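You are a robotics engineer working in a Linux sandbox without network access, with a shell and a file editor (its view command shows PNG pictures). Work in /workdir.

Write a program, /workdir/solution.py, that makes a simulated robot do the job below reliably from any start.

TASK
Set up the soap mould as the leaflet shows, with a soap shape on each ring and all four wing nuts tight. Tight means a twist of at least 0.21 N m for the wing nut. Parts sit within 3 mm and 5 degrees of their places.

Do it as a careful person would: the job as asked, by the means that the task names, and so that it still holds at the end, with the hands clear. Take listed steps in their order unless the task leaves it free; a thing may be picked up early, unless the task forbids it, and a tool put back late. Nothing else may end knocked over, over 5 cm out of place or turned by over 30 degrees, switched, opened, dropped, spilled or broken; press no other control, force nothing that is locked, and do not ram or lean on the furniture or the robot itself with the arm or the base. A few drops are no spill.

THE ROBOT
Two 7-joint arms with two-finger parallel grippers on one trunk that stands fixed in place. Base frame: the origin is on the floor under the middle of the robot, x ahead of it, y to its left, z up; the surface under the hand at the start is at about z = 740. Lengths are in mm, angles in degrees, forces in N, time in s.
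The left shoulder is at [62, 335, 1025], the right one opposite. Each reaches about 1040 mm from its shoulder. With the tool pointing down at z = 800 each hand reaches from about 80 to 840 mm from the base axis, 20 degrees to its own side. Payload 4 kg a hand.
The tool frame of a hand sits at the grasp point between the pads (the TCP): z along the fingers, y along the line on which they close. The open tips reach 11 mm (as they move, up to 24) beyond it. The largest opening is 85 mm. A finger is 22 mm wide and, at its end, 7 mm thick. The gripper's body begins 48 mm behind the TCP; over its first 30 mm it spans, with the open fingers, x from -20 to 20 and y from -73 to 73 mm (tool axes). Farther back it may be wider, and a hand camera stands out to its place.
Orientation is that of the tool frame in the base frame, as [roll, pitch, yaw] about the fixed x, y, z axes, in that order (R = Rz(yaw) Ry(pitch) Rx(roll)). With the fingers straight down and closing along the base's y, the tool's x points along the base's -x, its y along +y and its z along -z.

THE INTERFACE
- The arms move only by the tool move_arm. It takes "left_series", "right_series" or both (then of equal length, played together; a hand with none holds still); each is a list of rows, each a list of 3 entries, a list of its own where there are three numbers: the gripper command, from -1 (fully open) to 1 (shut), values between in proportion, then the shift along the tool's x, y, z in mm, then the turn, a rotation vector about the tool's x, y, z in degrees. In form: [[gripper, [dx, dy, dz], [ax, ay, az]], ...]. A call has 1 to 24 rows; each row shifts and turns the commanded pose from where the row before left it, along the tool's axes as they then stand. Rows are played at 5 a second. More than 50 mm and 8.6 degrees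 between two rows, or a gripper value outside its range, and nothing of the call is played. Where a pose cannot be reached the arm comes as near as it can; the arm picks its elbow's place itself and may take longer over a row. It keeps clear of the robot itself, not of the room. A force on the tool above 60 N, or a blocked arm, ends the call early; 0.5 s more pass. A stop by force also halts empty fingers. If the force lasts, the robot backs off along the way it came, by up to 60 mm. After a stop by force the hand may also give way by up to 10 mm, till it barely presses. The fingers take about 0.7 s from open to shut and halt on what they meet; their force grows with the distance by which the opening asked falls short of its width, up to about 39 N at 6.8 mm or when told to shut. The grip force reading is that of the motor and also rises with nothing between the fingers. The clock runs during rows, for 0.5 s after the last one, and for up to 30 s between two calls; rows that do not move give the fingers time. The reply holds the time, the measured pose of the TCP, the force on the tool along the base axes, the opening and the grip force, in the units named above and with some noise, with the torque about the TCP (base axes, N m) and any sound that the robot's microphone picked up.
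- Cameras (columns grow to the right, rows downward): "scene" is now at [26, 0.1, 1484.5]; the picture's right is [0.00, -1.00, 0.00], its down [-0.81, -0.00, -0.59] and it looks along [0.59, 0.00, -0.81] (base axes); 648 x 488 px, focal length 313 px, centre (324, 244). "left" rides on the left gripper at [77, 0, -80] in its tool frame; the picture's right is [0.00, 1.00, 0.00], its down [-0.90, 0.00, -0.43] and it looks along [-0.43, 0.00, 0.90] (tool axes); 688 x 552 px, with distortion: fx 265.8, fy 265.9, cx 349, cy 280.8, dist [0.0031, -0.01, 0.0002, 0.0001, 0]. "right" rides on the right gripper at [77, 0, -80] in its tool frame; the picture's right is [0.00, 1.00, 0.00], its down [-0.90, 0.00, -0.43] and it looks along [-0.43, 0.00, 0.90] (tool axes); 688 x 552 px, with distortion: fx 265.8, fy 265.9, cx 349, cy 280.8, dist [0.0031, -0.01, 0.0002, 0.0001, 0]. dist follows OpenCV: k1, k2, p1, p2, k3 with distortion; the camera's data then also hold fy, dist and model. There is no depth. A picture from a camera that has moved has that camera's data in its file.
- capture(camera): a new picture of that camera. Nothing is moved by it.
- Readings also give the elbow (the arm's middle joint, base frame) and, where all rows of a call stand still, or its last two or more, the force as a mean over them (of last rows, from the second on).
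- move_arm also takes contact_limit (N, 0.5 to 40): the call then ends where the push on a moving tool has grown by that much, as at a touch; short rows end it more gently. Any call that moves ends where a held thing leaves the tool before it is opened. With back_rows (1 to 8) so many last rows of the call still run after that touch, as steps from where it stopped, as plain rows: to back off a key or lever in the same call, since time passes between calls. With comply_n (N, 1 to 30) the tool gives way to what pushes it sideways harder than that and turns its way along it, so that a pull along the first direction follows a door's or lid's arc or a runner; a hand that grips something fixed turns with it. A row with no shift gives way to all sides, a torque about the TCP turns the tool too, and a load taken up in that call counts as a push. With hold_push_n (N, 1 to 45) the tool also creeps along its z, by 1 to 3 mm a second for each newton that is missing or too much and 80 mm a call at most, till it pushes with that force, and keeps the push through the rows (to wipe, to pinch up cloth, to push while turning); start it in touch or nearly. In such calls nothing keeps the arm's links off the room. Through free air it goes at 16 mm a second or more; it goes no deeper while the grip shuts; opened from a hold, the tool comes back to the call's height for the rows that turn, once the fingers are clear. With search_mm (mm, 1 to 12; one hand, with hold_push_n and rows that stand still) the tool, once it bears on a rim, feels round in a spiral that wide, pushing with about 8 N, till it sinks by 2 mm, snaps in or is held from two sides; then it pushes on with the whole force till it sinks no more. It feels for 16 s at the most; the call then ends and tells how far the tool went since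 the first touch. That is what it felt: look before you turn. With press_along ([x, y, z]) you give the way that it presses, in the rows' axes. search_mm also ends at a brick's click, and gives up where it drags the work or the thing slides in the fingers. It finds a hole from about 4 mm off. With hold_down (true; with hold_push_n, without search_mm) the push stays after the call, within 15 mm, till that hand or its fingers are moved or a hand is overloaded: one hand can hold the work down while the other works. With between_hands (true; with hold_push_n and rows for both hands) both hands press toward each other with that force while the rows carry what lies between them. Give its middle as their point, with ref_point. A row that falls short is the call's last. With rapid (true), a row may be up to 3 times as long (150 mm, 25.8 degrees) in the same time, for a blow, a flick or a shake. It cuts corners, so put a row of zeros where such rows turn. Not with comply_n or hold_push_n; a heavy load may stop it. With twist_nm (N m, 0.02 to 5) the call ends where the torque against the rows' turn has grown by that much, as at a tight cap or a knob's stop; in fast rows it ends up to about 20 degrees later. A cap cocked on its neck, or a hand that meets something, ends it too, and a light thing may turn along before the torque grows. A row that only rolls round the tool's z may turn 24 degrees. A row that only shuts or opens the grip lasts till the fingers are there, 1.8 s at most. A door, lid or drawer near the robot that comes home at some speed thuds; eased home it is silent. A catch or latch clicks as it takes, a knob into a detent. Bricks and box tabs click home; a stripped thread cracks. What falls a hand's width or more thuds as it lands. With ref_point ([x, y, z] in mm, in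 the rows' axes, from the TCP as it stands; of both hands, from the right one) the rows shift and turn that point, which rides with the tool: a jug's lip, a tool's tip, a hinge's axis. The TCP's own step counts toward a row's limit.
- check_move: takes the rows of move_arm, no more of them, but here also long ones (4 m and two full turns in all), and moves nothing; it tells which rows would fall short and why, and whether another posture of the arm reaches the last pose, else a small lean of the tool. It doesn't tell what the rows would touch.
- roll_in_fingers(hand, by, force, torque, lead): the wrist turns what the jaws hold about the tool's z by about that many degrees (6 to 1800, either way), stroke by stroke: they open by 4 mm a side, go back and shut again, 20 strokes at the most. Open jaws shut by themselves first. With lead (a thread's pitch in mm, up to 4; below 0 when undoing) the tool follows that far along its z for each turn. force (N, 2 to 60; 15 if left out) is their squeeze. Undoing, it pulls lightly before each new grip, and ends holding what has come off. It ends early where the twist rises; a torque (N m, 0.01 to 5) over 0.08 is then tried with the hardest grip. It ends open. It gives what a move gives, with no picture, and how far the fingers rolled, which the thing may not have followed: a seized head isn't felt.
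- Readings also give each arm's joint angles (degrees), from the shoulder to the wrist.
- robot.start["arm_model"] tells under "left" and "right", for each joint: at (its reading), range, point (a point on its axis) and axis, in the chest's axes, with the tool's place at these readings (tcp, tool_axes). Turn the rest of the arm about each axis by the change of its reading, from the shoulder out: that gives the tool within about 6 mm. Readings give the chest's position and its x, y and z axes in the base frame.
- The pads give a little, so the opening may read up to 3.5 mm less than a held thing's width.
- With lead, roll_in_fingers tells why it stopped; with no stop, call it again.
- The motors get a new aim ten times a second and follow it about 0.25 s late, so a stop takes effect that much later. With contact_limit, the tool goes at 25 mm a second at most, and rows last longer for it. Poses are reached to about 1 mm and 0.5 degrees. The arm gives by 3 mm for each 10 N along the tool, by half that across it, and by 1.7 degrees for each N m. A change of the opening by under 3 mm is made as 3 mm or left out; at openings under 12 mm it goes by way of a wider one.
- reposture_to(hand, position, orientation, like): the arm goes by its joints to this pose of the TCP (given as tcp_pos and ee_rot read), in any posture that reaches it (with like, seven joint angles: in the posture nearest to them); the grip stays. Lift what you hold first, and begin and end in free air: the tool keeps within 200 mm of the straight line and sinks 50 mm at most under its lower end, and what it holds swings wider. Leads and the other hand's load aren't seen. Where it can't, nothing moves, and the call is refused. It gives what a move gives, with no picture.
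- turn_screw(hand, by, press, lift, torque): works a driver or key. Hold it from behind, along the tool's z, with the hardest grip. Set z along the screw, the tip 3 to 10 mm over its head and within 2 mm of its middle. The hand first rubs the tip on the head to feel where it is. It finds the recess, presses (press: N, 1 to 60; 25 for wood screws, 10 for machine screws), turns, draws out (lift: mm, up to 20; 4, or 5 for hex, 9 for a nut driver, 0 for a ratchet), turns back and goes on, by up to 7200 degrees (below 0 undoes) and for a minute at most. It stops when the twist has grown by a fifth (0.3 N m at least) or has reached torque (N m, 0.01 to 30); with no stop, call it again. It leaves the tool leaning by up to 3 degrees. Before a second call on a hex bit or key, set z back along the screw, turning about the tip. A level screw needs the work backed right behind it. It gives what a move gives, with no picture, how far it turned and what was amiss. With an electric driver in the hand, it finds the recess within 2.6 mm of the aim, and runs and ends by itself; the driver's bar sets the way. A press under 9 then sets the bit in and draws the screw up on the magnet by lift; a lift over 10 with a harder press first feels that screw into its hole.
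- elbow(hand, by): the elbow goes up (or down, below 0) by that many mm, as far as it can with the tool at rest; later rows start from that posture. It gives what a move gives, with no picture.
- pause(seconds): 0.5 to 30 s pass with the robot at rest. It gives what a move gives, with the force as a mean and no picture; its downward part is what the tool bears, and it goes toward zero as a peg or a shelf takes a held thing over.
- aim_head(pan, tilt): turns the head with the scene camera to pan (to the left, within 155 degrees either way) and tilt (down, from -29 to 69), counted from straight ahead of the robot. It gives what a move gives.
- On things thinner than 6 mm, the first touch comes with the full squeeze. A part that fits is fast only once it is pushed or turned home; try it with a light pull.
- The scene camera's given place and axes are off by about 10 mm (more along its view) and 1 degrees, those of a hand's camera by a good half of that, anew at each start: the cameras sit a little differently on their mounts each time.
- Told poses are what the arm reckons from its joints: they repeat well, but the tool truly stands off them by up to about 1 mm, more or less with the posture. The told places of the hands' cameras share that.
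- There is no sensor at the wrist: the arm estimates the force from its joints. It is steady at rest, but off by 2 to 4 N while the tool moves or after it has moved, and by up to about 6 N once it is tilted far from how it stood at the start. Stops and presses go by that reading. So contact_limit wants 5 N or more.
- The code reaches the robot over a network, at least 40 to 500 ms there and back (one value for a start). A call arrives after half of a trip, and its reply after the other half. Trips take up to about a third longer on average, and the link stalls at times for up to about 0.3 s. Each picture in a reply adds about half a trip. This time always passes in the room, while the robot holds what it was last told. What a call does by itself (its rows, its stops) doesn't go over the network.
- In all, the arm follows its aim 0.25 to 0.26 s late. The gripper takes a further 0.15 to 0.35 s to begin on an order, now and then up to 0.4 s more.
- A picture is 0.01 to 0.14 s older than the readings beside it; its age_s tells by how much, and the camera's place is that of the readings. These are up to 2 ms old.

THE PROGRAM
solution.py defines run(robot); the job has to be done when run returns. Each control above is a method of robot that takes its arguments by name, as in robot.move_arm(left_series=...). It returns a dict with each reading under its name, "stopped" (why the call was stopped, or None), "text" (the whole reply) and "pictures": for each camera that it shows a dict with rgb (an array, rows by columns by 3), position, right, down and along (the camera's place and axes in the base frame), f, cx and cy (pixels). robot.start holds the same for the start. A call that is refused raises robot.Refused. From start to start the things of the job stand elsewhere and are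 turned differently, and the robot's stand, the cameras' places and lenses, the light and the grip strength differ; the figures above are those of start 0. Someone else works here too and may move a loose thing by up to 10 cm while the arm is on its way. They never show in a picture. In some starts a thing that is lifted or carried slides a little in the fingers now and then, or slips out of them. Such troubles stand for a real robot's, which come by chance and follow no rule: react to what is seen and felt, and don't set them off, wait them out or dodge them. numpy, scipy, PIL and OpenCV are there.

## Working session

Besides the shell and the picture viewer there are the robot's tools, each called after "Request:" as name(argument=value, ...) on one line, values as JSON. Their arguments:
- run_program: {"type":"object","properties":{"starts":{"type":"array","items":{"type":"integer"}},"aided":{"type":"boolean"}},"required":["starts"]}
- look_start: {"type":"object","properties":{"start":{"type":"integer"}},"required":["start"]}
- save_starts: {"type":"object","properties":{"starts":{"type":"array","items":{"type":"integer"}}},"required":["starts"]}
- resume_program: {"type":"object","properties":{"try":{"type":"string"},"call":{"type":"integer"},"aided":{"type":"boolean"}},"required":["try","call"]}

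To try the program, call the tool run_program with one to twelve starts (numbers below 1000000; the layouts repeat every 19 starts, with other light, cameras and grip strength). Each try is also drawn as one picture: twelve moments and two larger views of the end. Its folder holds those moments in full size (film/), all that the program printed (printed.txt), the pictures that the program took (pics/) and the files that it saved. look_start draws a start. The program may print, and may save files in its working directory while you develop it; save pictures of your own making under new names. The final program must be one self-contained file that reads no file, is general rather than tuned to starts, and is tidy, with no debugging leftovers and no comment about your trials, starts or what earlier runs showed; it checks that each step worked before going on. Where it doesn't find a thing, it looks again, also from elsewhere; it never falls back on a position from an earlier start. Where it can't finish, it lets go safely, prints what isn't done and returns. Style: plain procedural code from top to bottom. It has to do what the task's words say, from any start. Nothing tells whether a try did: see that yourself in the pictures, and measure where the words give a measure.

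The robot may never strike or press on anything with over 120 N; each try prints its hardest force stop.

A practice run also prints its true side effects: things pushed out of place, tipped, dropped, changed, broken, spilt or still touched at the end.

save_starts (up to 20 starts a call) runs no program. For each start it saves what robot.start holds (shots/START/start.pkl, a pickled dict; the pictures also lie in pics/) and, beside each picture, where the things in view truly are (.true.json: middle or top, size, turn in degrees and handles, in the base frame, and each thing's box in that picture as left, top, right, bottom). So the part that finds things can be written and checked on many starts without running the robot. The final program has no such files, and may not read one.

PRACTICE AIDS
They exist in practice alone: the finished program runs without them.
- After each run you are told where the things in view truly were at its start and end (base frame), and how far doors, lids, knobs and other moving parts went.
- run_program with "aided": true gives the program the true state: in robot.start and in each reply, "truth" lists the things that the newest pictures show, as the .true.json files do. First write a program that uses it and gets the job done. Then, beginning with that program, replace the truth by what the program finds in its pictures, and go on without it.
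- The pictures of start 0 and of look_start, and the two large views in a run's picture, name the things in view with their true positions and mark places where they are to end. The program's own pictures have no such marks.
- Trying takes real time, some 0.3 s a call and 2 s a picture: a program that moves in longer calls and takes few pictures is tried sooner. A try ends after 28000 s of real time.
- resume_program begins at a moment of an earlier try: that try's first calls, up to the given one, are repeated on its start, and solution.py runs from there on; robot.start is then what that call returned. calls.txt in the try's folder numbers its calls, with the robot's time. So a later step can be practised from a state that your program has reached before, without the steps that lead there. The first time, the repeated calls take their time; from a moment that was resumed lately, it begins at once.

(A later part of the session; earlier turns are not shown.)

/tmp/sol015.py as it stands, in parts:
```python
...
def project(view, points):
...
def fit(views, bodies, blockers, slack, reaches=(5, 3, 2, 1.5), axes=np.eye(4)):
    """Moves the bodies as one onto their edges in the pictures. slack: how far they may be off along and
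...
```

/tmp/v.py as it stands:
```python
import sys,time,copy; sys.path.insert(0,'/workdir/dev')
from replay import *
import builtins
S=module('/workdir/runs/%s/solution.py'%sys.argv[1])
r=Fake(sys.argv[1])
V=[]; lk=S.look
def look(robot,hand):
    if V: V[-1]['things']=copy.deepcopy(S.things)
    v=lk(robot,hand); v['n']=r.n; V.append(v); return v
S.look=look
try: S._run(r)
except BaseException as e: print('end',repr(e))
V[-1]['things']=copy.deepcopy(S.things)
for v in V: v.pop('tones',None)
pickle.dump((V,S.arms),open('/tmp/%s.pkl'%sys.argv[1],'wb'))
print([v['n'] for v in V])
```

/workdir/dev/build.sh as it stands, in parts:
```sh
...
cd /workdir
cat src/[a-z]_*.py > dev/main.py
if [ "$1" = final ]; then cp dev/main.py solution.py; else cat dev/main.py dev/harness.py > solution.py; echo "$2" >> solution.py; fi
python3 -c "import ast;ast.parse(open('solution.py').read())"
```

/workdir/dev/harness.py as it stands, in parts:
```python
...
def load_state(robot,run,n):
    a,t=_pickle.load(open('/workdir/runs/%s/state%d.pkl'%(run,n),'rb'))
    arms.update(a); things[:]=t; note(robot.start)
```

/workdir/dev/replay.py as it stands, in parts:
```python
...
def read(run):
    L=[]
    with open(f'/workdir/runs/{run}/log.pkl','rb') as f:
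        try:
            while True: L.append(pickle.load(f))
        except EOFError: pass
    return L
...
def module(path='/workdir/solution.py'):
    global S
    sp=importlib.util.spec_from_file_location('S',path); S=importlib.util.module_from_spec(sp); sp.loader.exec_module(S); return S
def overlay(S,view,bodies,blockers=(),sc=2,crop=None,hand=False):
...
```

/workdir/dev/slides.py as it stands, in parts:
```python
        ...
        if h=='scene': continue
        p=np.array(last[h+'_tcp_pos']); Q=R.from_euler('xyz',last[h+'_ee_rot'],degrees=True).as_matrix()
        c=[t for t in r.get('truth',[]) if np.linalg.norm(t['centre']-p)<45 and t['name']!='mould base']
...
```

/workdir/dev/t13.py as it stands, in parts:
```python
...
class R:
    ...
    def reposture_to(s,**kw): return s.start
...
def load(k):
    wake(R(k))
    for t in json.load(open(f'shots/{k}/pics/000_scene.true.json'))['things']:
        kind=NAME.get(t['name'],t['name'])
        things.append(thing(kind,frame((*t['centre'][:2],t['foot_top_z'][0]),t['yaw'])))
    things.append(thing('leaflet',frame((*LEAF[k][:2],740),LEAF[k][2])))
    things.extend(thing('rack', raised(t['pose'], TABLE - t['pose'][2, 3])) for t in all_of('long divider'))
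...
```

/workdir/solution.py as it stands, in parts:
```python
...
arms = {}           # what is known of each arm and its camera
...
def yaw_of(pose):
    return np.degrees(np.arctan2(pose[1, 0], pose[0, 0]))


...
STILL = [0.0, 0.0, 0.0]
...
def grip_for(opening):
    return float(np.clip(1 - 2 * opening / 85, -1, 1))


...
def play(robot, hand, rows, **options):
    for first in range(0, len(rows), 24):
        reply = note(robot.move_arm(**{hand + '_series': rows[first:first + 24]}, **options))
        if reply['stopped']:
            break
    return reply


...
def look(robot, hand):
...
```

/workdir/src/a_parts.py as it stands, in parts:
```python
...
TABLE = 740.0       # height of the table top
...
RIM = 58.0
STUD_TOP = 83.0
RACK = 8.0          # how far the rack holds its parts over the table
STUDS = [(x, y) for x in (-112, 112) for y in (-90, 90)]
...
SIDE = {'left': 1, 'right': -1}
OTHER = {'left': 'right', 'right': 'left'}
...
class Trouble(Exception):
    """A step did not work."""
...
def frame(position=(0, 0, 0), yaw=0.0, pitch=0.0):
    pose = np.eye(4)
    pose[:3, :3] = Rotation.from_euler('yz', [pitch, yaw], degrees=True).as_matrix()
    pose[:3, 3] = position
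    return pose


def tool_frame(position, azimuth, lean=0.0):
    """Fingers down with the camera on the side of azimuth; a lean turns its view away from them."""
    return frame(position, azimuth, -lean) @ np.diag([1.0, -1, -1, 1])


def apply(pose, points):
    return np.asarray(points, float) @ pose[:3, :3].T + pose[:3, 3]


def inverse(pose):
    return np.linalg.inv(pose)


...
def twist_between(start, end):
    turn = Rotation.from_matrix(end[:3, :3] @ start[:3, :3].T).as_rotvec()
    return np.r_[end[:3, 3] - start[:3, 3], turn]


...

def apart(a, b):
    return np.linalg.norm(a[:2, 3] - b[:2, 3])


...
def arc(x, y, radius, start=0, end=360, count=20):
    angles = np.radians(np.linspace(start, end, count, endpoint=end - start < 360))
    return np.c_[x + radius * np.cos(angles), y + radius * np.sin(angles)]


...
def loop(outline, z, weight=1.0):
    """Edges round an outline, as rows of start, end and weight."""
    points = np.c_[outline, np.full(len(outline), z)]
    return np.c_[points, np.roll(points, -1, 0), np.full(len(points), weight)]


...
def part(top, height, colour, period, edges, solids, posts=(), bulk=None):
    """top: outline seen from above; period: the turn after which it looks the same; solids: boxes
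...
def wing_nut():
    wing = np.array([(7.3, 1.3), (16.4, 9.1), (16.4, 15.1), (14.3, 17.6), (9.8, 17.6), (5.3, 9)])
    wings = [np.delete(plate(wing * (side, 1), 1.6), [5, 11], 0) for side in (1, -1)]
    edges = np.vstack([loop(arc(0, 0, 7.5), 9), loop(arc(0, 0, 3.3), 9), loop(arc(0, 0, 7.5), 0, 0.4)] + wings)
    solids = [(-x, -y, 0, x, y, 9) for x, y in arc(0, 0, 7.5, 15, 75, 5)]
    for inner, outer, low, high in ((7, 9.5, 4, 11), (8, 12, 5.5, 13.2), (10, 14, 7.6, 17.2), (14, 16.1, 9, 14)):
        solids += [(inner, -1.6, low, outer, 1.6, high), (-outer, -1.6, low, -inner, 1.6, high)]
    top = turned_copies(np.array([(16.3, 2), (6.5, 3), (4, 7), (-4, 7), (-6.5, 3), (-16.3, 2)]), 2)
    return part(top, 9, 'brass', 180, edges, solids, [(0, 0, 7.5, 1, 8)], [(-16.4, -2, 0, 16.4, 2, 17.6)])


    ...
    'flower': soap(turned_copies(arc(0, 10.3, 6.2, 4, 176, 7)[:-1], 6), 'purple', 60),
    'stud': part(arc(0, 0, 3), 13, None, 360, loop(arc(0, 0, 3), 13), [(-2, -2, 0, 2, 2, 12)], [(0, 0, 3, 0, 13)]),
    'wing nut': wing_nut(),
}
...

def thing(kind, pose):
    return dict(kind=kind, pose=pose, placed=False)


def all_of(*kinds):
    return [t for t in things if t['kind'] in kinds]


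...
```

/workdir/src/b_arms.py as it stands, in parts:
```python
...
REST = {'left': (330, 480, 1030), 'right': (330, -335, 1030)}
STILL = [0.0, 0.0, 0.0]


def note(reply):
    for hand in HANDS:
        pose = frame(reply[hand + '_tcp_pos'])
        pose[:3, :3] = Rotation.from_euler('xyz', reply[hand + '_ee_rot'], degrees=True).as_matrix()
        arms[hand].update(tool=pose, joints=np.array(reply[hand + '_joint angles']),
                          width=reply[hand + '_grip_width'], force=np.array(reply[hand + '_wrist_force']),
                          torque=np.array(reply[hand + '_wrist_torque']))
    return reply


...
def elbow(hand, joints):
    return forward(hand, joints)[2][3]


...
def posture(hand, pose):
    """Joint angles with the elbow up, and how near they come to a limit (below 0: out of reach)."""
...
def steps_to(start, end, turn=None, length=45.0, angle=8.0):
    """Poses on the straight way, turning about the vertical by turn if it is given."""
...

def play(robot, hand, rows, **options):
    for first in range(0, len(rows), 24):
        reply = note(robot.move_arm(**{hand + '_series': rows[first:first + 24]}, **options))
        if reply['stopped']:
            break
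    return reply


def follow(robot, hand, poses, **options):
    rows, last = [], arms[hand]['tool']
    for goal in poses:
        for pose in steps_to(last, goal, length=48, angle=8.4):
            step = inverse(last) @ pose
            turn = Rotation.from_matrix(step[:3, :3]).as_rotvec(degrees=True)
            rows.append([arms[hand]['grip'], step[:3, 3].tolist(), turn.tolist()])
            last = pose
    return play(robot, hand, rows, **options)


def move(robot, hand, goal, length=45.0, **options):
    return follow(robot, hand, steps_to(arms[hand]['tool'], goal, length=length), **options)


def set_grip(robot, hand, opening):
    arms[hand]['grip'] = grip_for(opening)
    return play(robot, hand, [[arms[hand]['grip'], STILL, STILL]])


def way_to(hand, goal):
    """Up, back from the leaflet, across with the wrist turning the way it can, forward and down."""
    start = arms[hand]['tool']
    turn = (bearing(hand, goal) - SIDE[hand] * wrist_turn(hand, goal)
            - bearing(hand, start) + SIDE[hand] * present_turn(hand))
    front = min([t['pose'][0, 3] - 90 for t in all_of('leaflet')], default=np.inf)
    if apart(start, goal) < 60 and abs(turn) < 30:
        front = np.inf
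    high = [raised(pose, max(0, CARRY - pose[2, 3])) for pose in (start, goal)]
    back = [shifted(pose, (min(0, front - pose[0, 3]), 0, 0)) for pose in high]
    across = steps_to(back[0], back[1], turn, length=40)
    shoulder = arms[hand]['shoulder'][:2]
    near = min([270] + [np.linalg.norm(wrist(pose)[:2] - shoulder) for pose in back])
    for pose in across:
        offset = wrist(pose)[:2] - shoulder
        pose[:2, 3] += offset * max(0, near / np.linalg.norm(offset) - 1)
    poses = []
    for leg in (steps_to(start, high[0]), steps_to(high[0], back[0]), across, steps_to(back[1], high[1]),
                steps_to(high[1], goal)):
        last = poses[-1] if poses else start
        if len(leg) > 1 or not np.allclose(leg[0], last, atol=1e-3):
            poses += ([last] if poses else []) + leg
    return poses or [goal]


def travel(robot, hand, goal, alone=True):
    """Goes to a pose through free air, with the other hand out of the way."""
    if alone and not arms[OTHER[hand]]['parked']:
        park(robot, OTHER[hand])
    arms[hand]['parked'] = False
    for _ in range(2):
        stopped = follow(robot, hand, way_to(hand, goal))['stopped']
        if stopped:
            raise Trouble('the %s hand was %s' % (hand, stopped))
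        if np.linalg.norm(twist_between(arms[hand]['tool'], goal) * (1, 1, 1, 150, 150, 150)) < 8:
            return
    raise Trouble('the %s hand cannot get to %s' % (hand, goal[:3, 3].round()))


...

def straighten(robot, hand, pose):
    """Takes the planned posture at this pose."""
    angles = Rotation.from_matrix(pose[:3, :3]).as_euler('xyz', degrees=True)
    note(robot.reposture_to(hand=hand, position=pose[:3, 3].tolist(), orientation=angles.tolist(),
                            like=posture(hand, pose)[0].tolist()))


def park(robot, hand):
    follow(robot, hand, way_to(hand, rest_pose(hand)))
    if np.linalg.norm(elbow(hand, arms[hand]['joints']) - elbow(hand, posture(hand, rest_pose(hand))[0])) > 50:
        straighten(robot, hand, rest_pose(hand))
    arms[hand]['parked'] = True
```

Request:
resume_program(try="018_start13", call=568, aided=true)

```text
start 13: the program ran to its end; ended at 1090 s after 47 calls; force stops 0; side effects: sm base is still touched; sm nut3 is still touched; picture: runs/021_start13/film.png
truly, at the start (base frame, mm): mould base middle [494.0, -76.0, 781.0], turned -170.0 degrees; long divider middle [438.0, -351.0, 768.0], turned -95.0 degrees; long wall middle [362.0, 365.0, 760.0], turned 85.0 degrees; end wall middle [472.0, -353.0, 768.0], turned -95.0 degrees; cross divider middle [375.0, -345.0, 768.0], turned -95.0 degrees; clamp bar middle [512.0, 259.0, 746.0], turned -84.0 degrees; long wall middle [452.0, 289.0, 760.0], turned 89.0 degrees; end wall middle [651.0, -322.0, 760.0], turned 89.0 degrees; cross divider middle [406.0, -348.0, 768.0], turned -95.0 degrees; clamp bar middle [575.0, 219.0, 746.0], turned -93.0 degrees; soap heart middle [745.0, -350.0, 752.0], turned -171.0 degrees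; soap star middle [608.0, -476.0, 752.0], turned 101.0 degrees; soap flower middle [607.0, -268.0, 752.0], turned 30.0 degrees; soap flower middle [581.0, -368.0, 752.0], turned -19.0 degrees; soap star middle [733.0, -408.0, 752.0], turned 39.0 degrees; soap heart middle [717.0, -254.0, 752.0], turned -89.0 degrees
truly, at the end (base frame, mm): mould base middle [494.0, -75.0, 781.0], turned -170.0 degrees; long divider middle [495.0, -76.0, 778.0], turned -170.0 degrees; long wall middle [478.0, 13.0, 778.0], turned -170.0 degrees; end wall middle [399.0, -93.0, 778.0], turned -80.0 degrees; cross divider middle [464.0, -82.0, 778.0], turned -80.0 degrees; clamp bar middle [384.0, -95.0, 804.0], turned -80.0 degrees; long wall middle [511.0, -164.0, 778.0], turned 10.0 degrees; end wall middle [590.0, -59.0, 778.0], turned 101.0 degrees; cross divider middle [525.0, -71.0, 778.0], turned -80.0 degrees; clamp bar middle [605.0, -56.0, 804.0], turned 100.0 degrees; soap heart middle [549.0, -24.0, 770.0], turned -170.0 degrees; soap star middle [488.0, -35.0, 770.0], turned -98.0 degrees; soap flower middle [425.0, -47.0, 770.0], turned -110.0 degrees; soap flower middle [563.0, -106.0, 770.0], turned -50.0 degrees; soap star middle [503.0, -114.0, 770.0], turned 10.0 degrees; soap heart middle [442.0, -128.0, 770.0], turned 9.0 degrees
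turn yaw -33.8 j7 -15 z 840.4 w 32.8 [ 0.2 -0.1  0.7] -0.07  []
turn yaw -34.1 j7 -12 z 839.5 w 32.8 [-2.5 -0.6  1.4] 0.07  []
turn yaw -33.7 j7 -13 z 841.1 w 32.8 [ 0.  -1.3  0.5] -0.04  []
turn yaw -33.8 j7 -13 z 840.1 w 32.8 [-0.3  0.4  0.7] -0.15  []
  # 15 move_arm left {'twist_nm': 0.35} t 1059.4 [587.9, 34.9, 840.6] [-179.9, 0.6, 70.1] w 33.2 F [1.2, 0.0, 0.3] M [0.22, 0.08, -0.22] stopped in row 7 (left hand): the torque grew by the amount asked; the commanded pose is now the measured one []
turn yaw 70.1 j7 -90 z 840.6 w 33.2 [1.2 0.  0.3] -0.22 stopped in row 7 (left hand):  []
step yaw 67.4 j7 -88 z 840.4 w 32.8 [1.7 0.  1.2] -0.06  []
step yaw 64.6 j7 -86 z 840.4 w 32.8 [1.9 0.6 0.2] 0.13  []
step yaw 61.5 j7 -83 z 840.4 w 32.3 [0.5 0.6 1.3] -0.01  []
step yaw 58.4 j7 -81 z 840.4 w 31.9 [1.8 0.2 0.3] -0.05  []
step yaw 55.1 j7 -78 z 840.5 w 31.2 [ 1.7 -0.1  0.3] -0.12  []
step yaw 52.1 j7 -75 z 840.5 w 30.8 [ 1.2 -0.2  1.3] -0.19  []
step yaw 48.9 j7 -72 z 840.5 w 29.9 [1.4 0.2 0.8] -0.19  []
step yaw 46.3 j7 -70 z 844.1 w 5.5 [-0.8 -0.7  6.2] -0.11  []
step yaw 43.4 j7 -68 z 846.0 w 3.3 [-1.8  0.8  8.4] 0.01  []
step yaw 40.2 j7 -65 z 846.0 w 3.3 [-1.7  0.3  7.5] -0.03  []
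step yaw 37.4 j7 -62 z 846.0 w 3.3 [-2.1 -1.   8.1] 0.0  []
step yaw 34.5 j7 -60 z 846.0 w 3.3 [-1.8 -0.4  7.9] 0.0  []
step yaw 31.3 j7 -57 z 846.0 w 3.3 [-2.7  0.8  8.3] 0.05  []
step yaw 28.4 j7 -54 z 846.0 w 3.3 [-1.9 -0.1  9.2] 0.0  []
step yaw 25.6 j7 -52 z 846.0 w 3.3 [-1.2  0.5  8.4] 0.04  []
step yaw 22.5 j7 -49 z 846.0 w 3.5 [-1.9 -0.5  7.7] 0.03  []
step yaw 19.6 j7 -47 z 846.0 w 3.5 [-1.9 -0.6  7.5] 0.03  []
step yaw 16.4 j7 -44 z 846.0 w 3.5 [-1.8  0.7  8. ] -0.01  []
step yaw 13.7 j7 -42 z 846.0 w 3.5 [-1.3  0.7  7.5] 0.1  []
step yaw 10.4 j7 -39 z 846.0 w 3.5 [-2.7  1.9  8.7] 0.11  []
```

```bash
cd /workdir; cat > dev/exp2.py <<'E'

def run(robot):
    load_state(robot,'018_start13',6)
    hand='left'; arm=arms[hand]
    def show(w,r): print(w,'yaw %.1f j7 %.0f z %.1f w %.1f g %.0f'%(yaw_of(arm['tool']),arm['joints'][6],arm['tool'][2,3],arm['width'],r['left_gripper_force']),arm['force'],arm['torque'][2],(r['stopped'] or '')[:20],[l[:100] for l in r['text'].split('\n') if not l.startswith(('t:','left','right_','chest','head','stopped'))] or '')
    arm['grip']=grip_for(45)
    r=play(robot,hand,[[grip_for(45),[0,0,3.0],STILL]])
    for i in range(8):
        n=12 if i==0 else 8
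        r=play(robot,hand,[[grip_for(45),STILL,STILL]]+[[grip_for(45),STILL,[0,0,-22.5]]]*n)
        r=play(robot,hand,[[1,STILL,STILL]])
        r=play(robot,hand,[[1,STILL,[0,0,10]]]*18,twist_nm=0.35); show('turn',r)
        if r['stopped']: break
    look(robot,hand)
    for i in range(24):
        r=play(robot,hand,[[1,STILL,[0,0,4]]]+[[1,STILL,STILL]]*2); show('step',r)
        if i%3==2: look(robot,hand)
        if arm['joints'][6]>172: break
E
cat src/[a-z]_*.py dev/exp2.py dev/harness.py > solution.py
```

```text
(no output)
```

Request:
resume_program(try="018_start13", call=568, aided=true)

```text
start 13: the program ran to its end; ended at 1105 s after 58 calls; force stops 0; side effects: sm nut3 is still touched; picture: runs/022_start13/film.png
truly, at the start (base frame, mm): mould base middle [494.0, -76.0, 781.0], turned -170.0 degrees; long divider middle [438.0, -351.0, 768.0], turned -95.0 degrees; long wall middle [362.0, 365.0, 760.0], turned 85.0 degrees; end wall middle [472.0, -353.0, 768.0], turned -95.0 degrees; cross divider middle [375.0, -345.0, 768.0], turned -95.0 degrees; clamp bar middle [512.0, 259.0, 746.0], turned -84.0 degrees; long wall middle [452.0, 289.0, 760.0], turned 89.0 degrees; end wall middle [651.0, -322.0, 760.0], turned 89.0 degrees; cross divider middle [406.0, -348.0, 768.0], turned -95.0 degrees; clamp bar middle [575.0, 219.0, 746.0], turned -93.0 degrees; soap heart middle [745.0, -350.0, 752.0], turned -171.0 degrees; soap star middle [608.0, -476.0, 752.0], turned 101.0 degrees; soap flower middle [607.0, -268.0, 752.0], turned 30.0 degrees; soap flower middle [581.0, -368.0, 752.0], turned -19.0 degrees; soap star middle [733.0, -408.0, 752.0], turned 39.0 degrees; soap heart middle [717.0, -254.0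, 752.0], turned -89.0 degrees
truly, at the end (base frame, mm): mould base middle [483.0, -67.0, 781.0], turned -176.0 degrees; long divider middle [484.0, -69.0, 778.0], turned -176.0 degrees; long wall middle [477.0, 23.0, 778.0], turned -176.0 degrees; end wall middle [387.0, -76.0, 778.0], turned -86.0 degrees; cross divider middle [453.0, -71.0, 778.0], turned -86.0 degrees; clamp bar middle [372.0, -76.0, 804.0], turned -86.0 degrees; long wall middle [490.0, -157.0, 778.0], turned 4.0 degrees; end wall middle [580.0, -61.0, 778.0], turned 94.0 degrees; cross divider middle [515.0, -66.0, 778.0], turned -86.0 degrees; clamp bar middle [595.0, -60.0, 804.0], turned 94.0 degrees; soap heart middle [543.0, -22.0, 770.0], turned -176.0 degrees; soap star middle [481.0, -28.0, 770.0], turned -104.0 degrees; soap flower middle [418.0, -35.0, 770.0], turned -114.0 degrees; soap flower middle [549.0, -105.0, 770.0], turned -56.0 degrees; soap star middle [490.0, -108.0, 770.0], turned 4.0 degrees; soap heart middle [428.0, -117.0, 770.0], turned 5.0 degrees
turn yaw -124.1 j7 110 z 837.7 w 14.7 g 38 [1.  0.4 0.2] -0.05  
turn yaw -123.9 j7 110 z 837.2 w 14.7 g 38 [0.5 0.6 0.4] 0.02  
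turn yaw -123.9 j7 114 z 837.4 w 14.7 g 37 [ 0.8 -0.5  0.7] -0.14  
turn yaw -124.1 j7 114 z 837.6 w 14.7 g 38 [ 0.3 -0.5  0.6] -0.09  
  # 16 move_arm left {'twist_nm': 0.35} t 1066.6 [587.5, 33.8, 837.6] [179.4, -0.2, -53.7] w 14.7 F [0.4, 0.4, 0.4] M [0.01, 0.12, -0.15] stopped in row 12 (left hand): the torque grew by the amount asked; the commanded pose is now the measured one []
turn yaw -53.7 j7 52 z 837.6 w 14.7 g 37 [0.4 0.4 0.4] -0.15 stopped in row 12 (l 
step yaw -57.2 j7 54 z 837.7 w 14.7 g 38 [ 0.4 -1.1  0.7] 0.36  
step yaw -61.0 j7 58 z 837.6 w 14.7 g 38 [ 2.  -0.3  0.7] 0.33  
step yaw -64.6 j7 61 z 837.6 w 14.7 g 38 [ 1.2 -0.4  1.2] 0.5  
step yaw -68.5 j7 64 z 837.6 w 15.2 g 38 [-0.3 -0.4  2.1] 0.52  
step yaw -72.7 j7 69 z 837.6 w 15.2 g 38 [ 0.7  0.2 -0.3] 0.65  
step yaw -76.6 j7 72 z 837.6 w 15.2 g 38 [ 0.1 -0.7  2.4] 0.65  
step yaw -80.3 j7 76 z 837.6 w 15.2 g 38 [ 2.6 -0.6  1.5] 0.6  
step yaw -84.1 j7 79 z 837.6 w 15.2 g 39 [ 2.2 -0.6  0.3] 0.62  
step yaw -88.1 j7 82 z 837.6 w 15.6 g 38 [ 1.  -0.1  1. ] 0.66  
step yaw -92.3 j7 86 z 837.6 w 15.6 g 38 [-0.3 -0.6  0.5] 0.78  
step yaw -95.9 j7 90 z 837.6 w 15.6 g 38 [-0.6  0.5  2.8] 0.91  
step yaw -99.7 j7 93 z 837.6 w 15.6 g 38 [-0.5 -0.3 -0.3] 0.86  
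step yaw -104.0 j7 97 z 837.6 w 16.1 g 38 [ 0.4 -0.1  0.4] 1.02  
step yaw -107.7 j7 100 z 837.6 w 16.1 g 38 [ 0.4 -1.3  1.6] 1.13  
step yaw -111.7 j7 104 z 837.6 w 16.1 g 37 [0.7 0.6 0.8] 1.11  
step yaw -115.5 j7 107 z 837.5 w 16.5 g 38 [1.7 0.1 0.4] 1.1  
step yaw -119.3 j7 111 z 837.4 w 17.2 g 38 [ 3.  -0.6  0. ] 1.28  
step yaw -123.2 j7 115 z 837.4 w 17.6 g 38 [ 2.8 -0.9  2.1] 1.35  
step yaw -127.3 j7 118 z 837.3 w 18.0 g 38 [ 3.4 -0.1  1.3] 1.42  
step yaw -131.3 j7 122 z 837.3 w 18.5 g 38 [ 3.1 -0.7  0.6] 1.4  
step yaw -135.4 j7 125 z 837.3 w 18.7 g 38 [ 4.5 -1.7  0.7] 1.31  
step yaw -139.5 j7 129 z 837.3 w 19.1 g 38 [ 5.  -2.5  1.4] 1.14  
step yaw -143.4 j7 132 z 837.1 w 19.6 g 38 [ 4.  -3.3  0.1] 1.19  
step yaw -147.5 j7 136 z 837.2 w 20.0 g 38 [ 4.7 -3.1  1.2] 1.07
```

```bash
cd /workdir; grep -B3 -A6 TROUBLE runs/014_start*/printed.txt | cut -c1-160 | sed 's/runs.014_//; s/printed.txt//'; cat > dev/jumps.py <<'E'
# jumps.py RUN... : things that truly changed place while no hand was near
import sys; sys.path.insert(0,'/workdir/dev')
from replay import *
for run in sys.argv[1:]:
    L=read(run); known=[dict(t) for t in L[0].get('truth',[])]; first=[np.array(t['centre']) for t in known]
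    for n,(m,k,r) in enumerate(L[1:],1):
        if not isinstance(r,dict) or m!='capture': continue
        for t in r.get('truth') or []:
            c=np.array(t['centre'])
            same=[u for u in known if u['name']==t['name']]
            d=[np.linalg.norm(c-u['centre']) for u in same]
            if d and min(d)<6: continue
            known.append(dict(t))
            held=min(np.linalg.norm(c-r[h+'_tcp_pos']) for h in ('left','right'))<60
            base=[u for u in known if u['name']=='mould base'][-1]
            inm=np.linalg.norm(c[:2]-base['centre'][:2])<130 and t['name']!='mould base'
            if not held and not inm and (t['name']!='wing nut' or (d and min(d)<110)): print(run,n,'t',r['t'],t['name'],t['centre'],t['yaw'],'tilt',t['tilt'],'nearest before',round(min(d)) if d else None)
E
python3 dev/jumps.py 014_start10 014_start13 014_start5 013_start10 013_start13 013_start5 012_start10 012_start13 012_start5
```

```text
start10/-heart right 153
start10/-      hover heart 0.89 err [-0.6 -0.8 -0. ] 0.7 tilt 0.0/0
start10/-      near heart 0.02 err [-0.4 -0.7 -0. ] 0.7 tilt 0.0/0
start10/:TROUBLE the heart is not where it was
start10/-      found 0.71 heart 0.91 err [-0.7  0.6  0. ] 1.0 tilt 0.0/0
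start10/-heart right 154
start10/-      hover heart 0.91 err [-0.6 -0.  -0. ] 0.5 tilt 0.0/0
start10/-      near heart 0.76 err [-0.4  0.2  0. ] 0.7 tilt 0.0/0
start10/-      width 30.8 30.9
start10/-      held 0.79 mould 0.89 slid [-0.6 -0.1  0.4] [ 0.  -0.2 -0.2] off [  0.1  -1.  -39.2] [-0.1  0.1 -0.3]
--
start5/-       long divider 0.86 err [-0.6  0.1  0.8] 0.2 tilt 0.2/0
start5/-cross divider left 157
start5/-      hover cross divider 0.59 err [208.6 480.2   0. ] -21.6 tilt 0.0/0
start5/:TROUBLE the cross divider is not where it was
start5/-      found 0.24 cross divider 0.39 err [170.7 479.2  -8. ] -21.6 tilt 0.0/0
start5/-      found 0.19 cross divider 0.38 err [ 82.7 573.6   0. ] 8.9 tilt 0.0/0
start5/-      found 0.17 cross divider 0.33 err [279.6 313.5  -8. ] 7.2 tilt 0.0/0
start5/-      found 0.13 cross divider 0.31 err [128.3 405.   -8. ] -21.8 tilt 0.0/0
start5/-      found 0.49 cross divider 0.37 err [195.8 458.4  -8. ] -21.1 tilt 0.0/0
start5/-      found 0.42 cross divider 0.92 err [ 0.4  0.1 -0. ] 0.4 tilt 0.0/0
--
start5/-      hover clamp bar 0.81 err [0.3 0.6 0. ] 0.6 tilt 0.0/0
start5/-      near clamp bar 0.86 err [0.4 0.2 0. ] 0.6 tilt 0.0/0
start5/-      width 32.0 32.0
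start5/:TROUBLE the right hand cannot get to [  31.   -4. 1026.]
start5/-Traceback (most recent call last):
start5/-  File "<frozen runpy>", line 203, in _run_module_as_main
start5/-  File "<frozen runpy>", line 88, in _run_code
start5/-    got = runpy.run_path("solution.py")["run"](Robot())
start5/-  File "solution.py", line 1290, in runTraceback (most recent call last):
  File "/workdir/dev/jumps.py", line 14, in <module>
    held=min(np.linalg.norm(c-r[h+'_tcp_pos']) for h in ('left','right'))<60
         ~~~^^^^^^^^^^^^^^^^^^^^^^^^^^^^^^^^^^^^^^^^^^^^^^^^^^^^^^^^^^^^^
  File "/workdir/dev/jumps.py", line 14, in <genexpr>
    held=min(np.linalg.norm(c-r[h+'_tcp_pos']) for h in ('left','right'))<60
                              ~^^^^^^^^^^^^^^
KeyError: 'left_tcp_pos'
```

```bash
cd /workdir; python3 - <<'E'
p='dev/jumps.py'; s=open(p).read()
s=s.replace("        if not isinstance(r,dict) or m!='capture': continue","        if isinstance(r,dict) and 'left_tcp_pos' in r: last=r\n        if not isinstance(r,dict) or m!='capture': continue").replace("r[h+'_tcp_pos']","last[h+'_tcp_pos']").replace("r['t']","last['t']")
open(p,'w').write(s)
E
python3 dev/jumps.py 014_start10 014_start13 014_start5 013_start10 013_start13 013_start5 012_start10 012_start13 012_start5; grep "found" runs/014_start5/printed.txt | head -24 | grep -i cross; python3 /tmp/v.py 014_start10 > /tmp/v.out; grep -n -B30 TROUBLE /tmp/v.out | grep -c . ; python3 - <<'E'
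import sys; sys.path.insert(0,'/workdir/dev')
from replay import *
V,A=pickle.load(open('/tmp/014_start10.pkl','rb'))
for v in V:
    hs=[t for t in v['things'] if t['kind']=='heart']
    if len(hs)<2 and v['n']>100: print(v['n'],len(hs))
E
```

```text
014_start10 323 t 639.5 soap heart [605.0, -422.0, 752.0] -92.0 tilt 0 nearest before 8
      found 0.45 cross divider 0.84 err [-0.3 -0.5 -0. ] 0.3 tilt 0.0/0
      found 0.44 cross divider 0.48 err [193.7 455.7   0. ] -21.5 tilt 0.0/0
      found 0.24 cross divider 0.39 err [170.7 479.2  -8. ] -21.6 tilt 0.0/0
      found 0.19 cross divider 0.38 err [ 82.7 573.6   0. ] 8.9 tilt 0.0/0
      found 0.17 cross divider 0.33 err [279.6 313.5  -8. ] 7.2 tilt 0.0/0
      found 0.13 cross divider 0.31 err [128.3 405.   -8. ] -21.8 tilt 0.0/0
      found 0.49 cross divider 0.37 err [195.8 458.4  -8. ] -21.1 tilt 0.0/0
31
323 1
328 1
```

```bash
cd /workdir; python3 - <<'E'
import cv2,numpy as np,json
ims=[]
for k in range(19):
    im=cv2.imread(f'shots/{k}/pics/000_scene.png')[95:235,130:560]
    cv2.putText(im,str(k),(2,15),0,0.6,(0,255,255),2); ims.append(im)
ims.append(ims[0]*0)
cv2.imwrite('/tmp/o.png',np.vstack([np.hstack(ims[i:i+4]) for i in range(0,20,4)]))
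names=set()
import glob
for f in glob.glob('shots/*/pics/*.true.json'):
    names|={t['name'] for t in json.load(open(f))['things']}
print(names)
E
```

```text
{'cross divider', 'long wall', 'long divider', 'clamp bar', 'soap heart', 'soap star', 'soap flower', 'mould base', 'end wall'}
```

View /tmp/o.png

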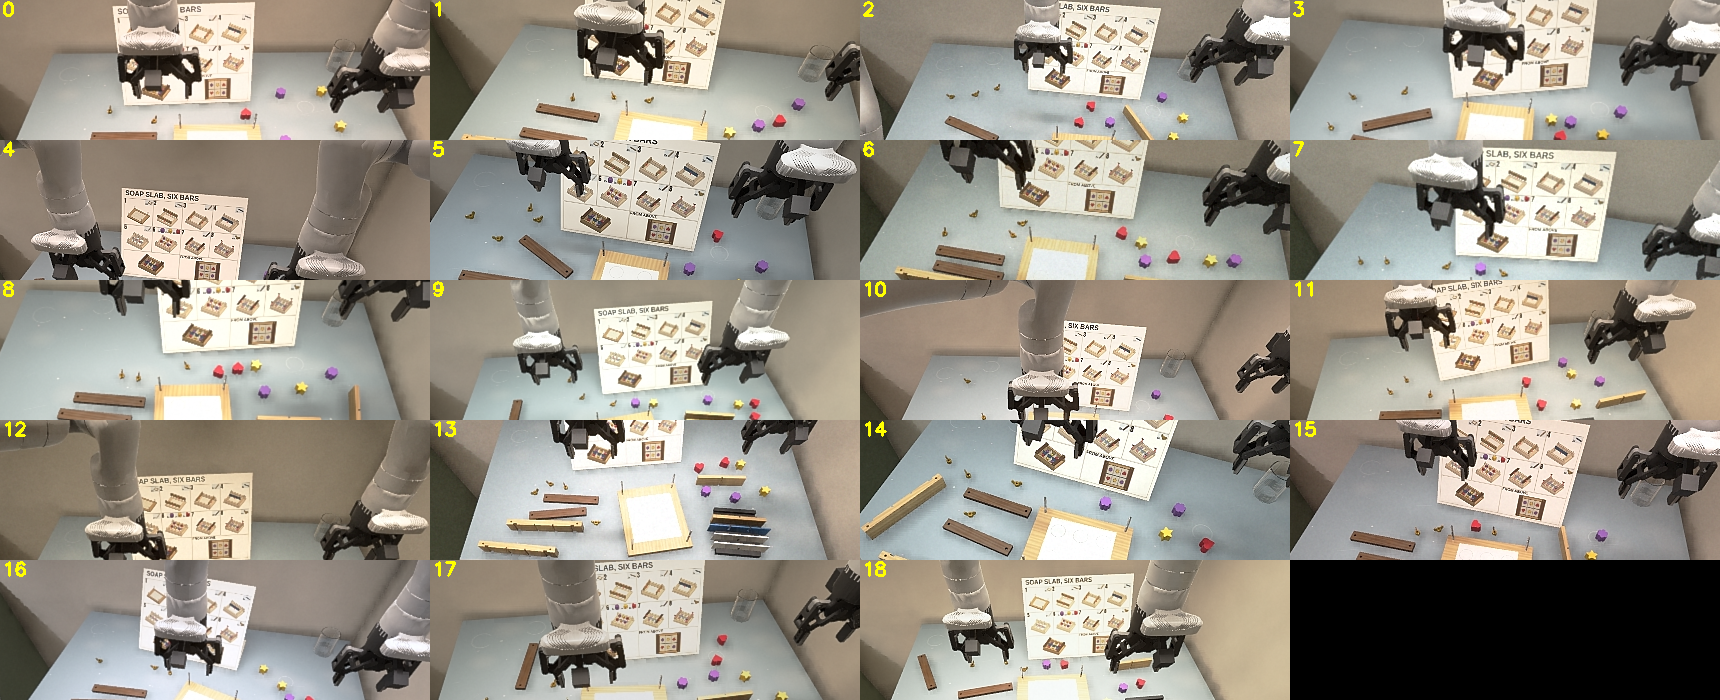

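```bash
cd /workdir; python3 /tmp/v.py 017_start13 | grep -E "held|stud|^\["; cat > /tmp/n4.py <<'E'
import sys; sys.path.insert(0,'/workdir/dev')
from replay import *
S=module()
V,A=pickle.load(open('/tmp/017_start13.pkl','rb')); S.arms.update(A)
V2,_=pickle.load(open('/tmp/016_start13.pkl','rb'))
L=read('019_start13'); L2=read('022_start13')
ims=[]
for v,p in ((V[2],(-112,-90)),(V[3],(-112,-90)),(V2[2],(112,90))):
    base=[t for t in v['things'] if t['kind']=='base'][0]
    st=min((S.thing('stud',base['pose']@S.frame((x,y,70))) for x,y in S.STUDS),key=lambda t:S.apart(t['pose'],v['tool']))
    print(S.fit([v],[st],[],(2,2,0,0,0,0)))
    c=S.project(v,S.apply(st['pose'],(0,0,7))).astype(int)
    ims.append(overlay(S,v,[st],sc=14,crop=(c[0]-20,c[1]-20,c[0]+20,c[1]+20)))
r=[e[2]['pictures']['left']['rgb'] for e in L2[1:] if e[0]=='capture']
b=[cv2.resize(i[320:360,342:382,::-1],None,fx=14,fy=14,interpolation=cv2.INTER_CUBIC) for i in (r[0],r[3],r[6])]
cv2.imwrite('/tmp/o.png',np.vstack([np.hstack(ims),np.hstack(b)]))
E
python3 /tmp/n4.py
```

```text
held 0.7800958604821212
stud 0.5308593016508661 [ -0.35   1.67 -13.  ]
held 0.8009824643404752
stud 0.44217221140152035 [  0.19   0.91 -13.  ]
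[4, 7, 15, 23, 33, 36, 41, 44]
0.5004992258946267
0.3764215165774548
0.7359059076444526
```

View /tmp/o.png

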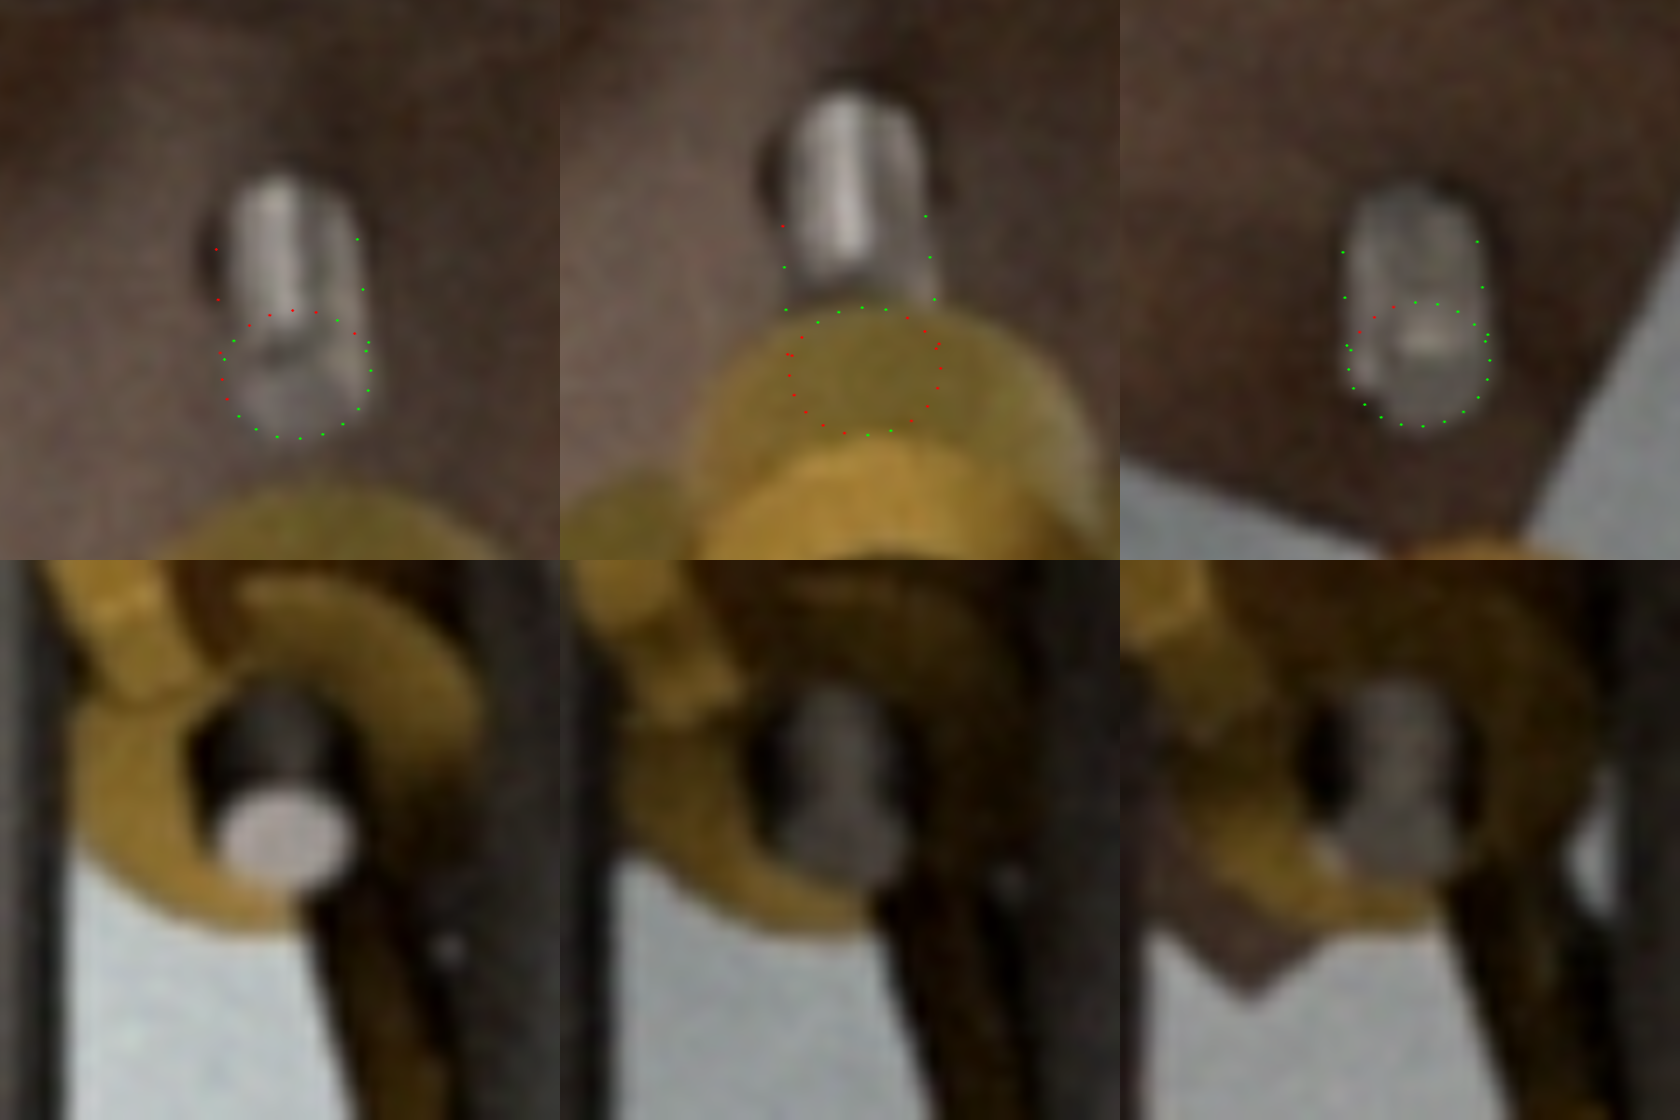

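```bash
cd /workdir; grep -h "found" runs/01[0-4]_*/printed.txt runs/008*/printed.txt | awk '{k=$3; s=$4; if ($4 !~ /^[0-9]/) {k=$3" "$4; s=$5}; print k, s, $2}' | sort | awk '{a[$1" "($2 ~ /^[0-9]/ ? "" : $2)]=a[$1" "($2 ~ /^[0-9]/ ? "" : $2)]" "$(NF-1)} END {for (k in a) print k, substr(a[k],1,130)}'
python3 - <<'E'
import re
p='src/a_parts.py'; s=open(p).read()
s=s.replace("""    'stud': part(arc(0, 0, 3), 13, None, 360, loop(arc(0, 0, 3), 13), [(-2, -2, 0, 2, 2, 12)], [(0, 0, 3, 0, 13)]),
""","""    'stud': part(arc(0, 0, 3), 13, None, 360, np.vstack([loop(arc(0, 0, 2.1), 13), loop(arc(0, 0, 3), 0, 0.3)]),
                 [(-x, -y, 0, x, y, 9.5) for x, y in arc(0, 0, 3, 20, 70, 3)], [(0, 0, 3, 0, 9.5)]),
""")
s=s.replace("(4, 7), (-4, 7)","(3, 7.3), (-3, 7.3)")
s=s.replace("STUD_TOP = 83.0\n","CLAMP_TOP = 70.0\nTHREAD = 76.0       # how far down a nut slides on its stud before the thread takes it\nSTUD_TOP = 83.0\n")
s=s.replace("    return dict(kind=kind, pose=pose, placed=False)","    return dict(kind=kind, pose=pose, placed=placed)").replace("def thing(kind, pose):","def thing(kind, pose, placed=False):")
s=s.replace('''def apart(a, b):''','''def distance(a, b, lever):
    """How far two poses differ, a turn counting by its effect at this lever."""
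    return np.linalg.norm(twist_between(a, b) * np.repeat((1, lever), 3))


def apart(a, b):''')
open(p,'w').write(s)

p='src/b_arms.py'; s=open(p).read()
a=s.index("def play("); b=s.index("def way_to(")
s=s[:a]+'''def play(robot, hand, rows, **options):
    """Plays rows of shift and turn. Returns why the hand stopped short, or None."""
    for first in range(0, len(rows), 24):
        series = [[arms[hand]['grip'], *row] for row in rows[first:first + 24]]
        stopped = note(robot.move_arm(**{hand + '_series': series}, **options))['stopped']
        if stopped:
            return stopped


def follow(robot, hand, goals, **options):
    """Goes through these poses. Returns why the hand stopped short, or None."""
    goals = list(goals)
    while goals:
        rows, last = [], arms[hand]['tool']
        while goals and len(rows) < 24:
            for pose in steps_to(last, goals.pop(0), length=48, angle=8.4):
                step, last = inverse(last) @ pose, pose
                rows.append([step[:3, 3].tolist(), Rotation.from_matrix(step[:3, :3]).as_rotvec(degrees=True).tolist()])
        stopped = play(robot, hand, rows, **options)
        if stopped or distance(arms[hand]['tool'], last, 150) > 10:
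            return stopped or SHORT


def move(robot, hand, goal, length=45.0, **options):
    return follow(robot, hand, steps_to(arms[hand]['tool'], goal, length=length), **options)


def check(stopped):
    if stopped:
        raise Trouble('the hand was ' + stopped)


def set_grip(robot, hand, opening):
    arms[hand]['grip'] = grip_for(opening)
    play(robot, hand, [[STILL, STILL]])


def holding(hand):
    return arms[hand]['grip'] == 1 and arms[hand]['width'] > 2


def front_of_leaflet():
    return min([t['pose'][0, 3] - 90 for t in all_of('leaflet')], default=np.inf)


'''+s[b:]
s=s.replace("""    front = min([t['pose'][0, 3] - 90 for t in all_of('leaflet')], default=np.inf)
    if apart(start, goal) < 60 and abs(turn) < 30:
        front = np.inf
""","""    front = np.inf if apart(start, goal) < 60 and abs(turn) < 30 else front_of_leaflet()
""")
a=s.index("def travel(")
s=s[:a]+'''def straighten(robot, hand, pose):
    """Goes to this pose by the joints, in the planned posture."""
    angles = Rotation.from_matrix(pose[:3, :3]).as_euler('xyz', degrees=True)
    note(robot.reposture_to(hand=hand, position=pose[:3, 3].tolist(), orientation=angles.tolist(),
                            like=posture(hand, pose)[0].tolist()))


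def aloft(hand, pose):
    """An easy pose high over the table, on the way to or from this one."""
    across = SIDE[hand] * np.clip(SIDE[hand] * pose[1, 3], 50, 330)
    return tool_frame((420, across, TABLE + 290), yaw_of(pose))


def travel(robot, hand, goal):
    """Goes to a pose through free air, with the other hand out of the way."""
    park(robot, OTHER[hand])
    arms[hand]['parked'] = False
    stopped = follow(robot, hand, way_to(hand, goal))
    if stopped == SHORT:
        print('      SHORT', hand, goal[:3, 3].round(), arms[hand]['tool'][:3, 3].round(), arms[hand]['joints'])  # dev
        follow(robot, hand, way_to(hand, aloft(hand, arms[hand]['tool'])))
        straighten(robot, hand, aloft(hand, goal))
        stopped = follow(robot, hand, way_to(hand, goal))
    check(stopped)


def rest_pose(hand):
    return tool_frame(REST[hand], 90)


def park(robot, hand):
    if not arms[hand]['parked']:
        rest = rest_pose(hand)
        stopped = follow(robot, hand, way_to(hand, rest))
        if stopped or np.linalg.norm(elbow(hand, arms[hand]['joints']) - elbow(hand, posture(hand, rest)[0])) > 50:
            straighten(robot, hand, rest)
        arms[hand]['parked'] = True


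'''
s=s.replace("STILL = [0.0, 0.0, 0.0]\n","STILL = [0.0, 0.0, 0.0]\nSHORT = 'unable to reach its goal'\n")
s=s.replace("""                          width=reply[hand + '_grip_width'], force=np.array(reply[hand + '_wrist_force']),
                          torque=np.array(reply[hand + '_wrist_torque']))""","""                          width=reply[hand + '_grip_width'], twist=reply[hand + '_wrist_torque'][2])
        arms[hand]['force'] = np.array(reply[hand + '_wrist_force'])  # dev""")
open(p,'w').write(s)
E
sed -i 's/cat src\/\[a-z\]_\*.py > dev\/main.py/cat src\/[a-z]_*.py > dev\/main.py/; s/then cp dev\/main.py solution.py/then grep -v "# dev$" dev\/main.py > solution.py/' dev/build.sh; cat dev/build.sh
```

```text
long wall  0.85 0.89 0.90 0.91 0.92 0.92 0.92 0.92 0.93 0.93 0.93 0.94 0.95 0.95 0.96 0.97 0.97 0.97 0.97 0.97 0.97 0.97 0.97 0.97
heart   0.69 0.71 0.72 0.76 0.79 0.81 0.81 0.84 0.87 0.88 0.88 0.88 0.90 0.91 0.91 0.91 0.91 0.91 0.91 0.92 0.93 0.93 0.93 0.93 0.93
star   0.62 0.67 0.72 0.80 0.83 0.85 0.85 0.87 0.88 0.88 0.88 0.89 0.89 0.90 0.90 0.90 0.90 0.90 0.90 0.90 0.91 0.91 0.92 0.92
wing nut  0.44 0.47 0.49 0.51 0.52 0.53 0.54 0.55 0.55 0.58 0.58 0.58 0.59 0.59 0.60 0.60 0.60 0.61 0.61 0.61 0.62 0.62 0.63 0.63 0.64 0.65
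clamp bar  0.72 0.73 0.74 0.75 0.76 0.76 0.77 0.77 0.78 0.79 0.80 0.82 0.83 0.86 0.86 0.87 0.90 0.90 0.90 0.90 0.90 0.92 0.92 0.92
end wall  0.64 0.74 0.76 0.78 0.79 0.79 0.80 0.83 0.83 0.84 0.84 0.86 0.88 0.88 0.89 0.89 0.90 0.90 0.90 0.91 0.92 0.92 0.93 0.93
cross divider  0.31 0.33 0.37 0.38 0.39 0.46 0.47 0.48 0.48 0.77 0.83 0.84 0.84 0.84 0.85 0.85 0.85 0.85 0.85 0.86 0.86 0.87 0.87 0.87 0.89 0.90
long divider  0.70 0.79 0.80 0.82 0.83 0.84 0.85 0.86 0.87 0.88 0.93 0.93
flower   0.61 0.71 0.72 0.76 0.77 0.77 0.78 0.79 0.80 0.81 0.81 0.83 0.84 0.85 0.86 0.87 0.87 0.88 0.89 0.89 0.90 0.90 0.91 0.92
#!/bin/bash
# build.sh [final | dev [extra python lines]]
cd /workdir
cat src/[a-z]_*.py > dev/main.py
if [ "$1" = final ]; then grep -v "# dev$" dev/main.py > solution.py; else cat dev/main.py dev/harness.py > solution.py; echo "$2" >> solution.py; fi
python3 -c "import ast;ast.parse(open('solution.py').read())"
```

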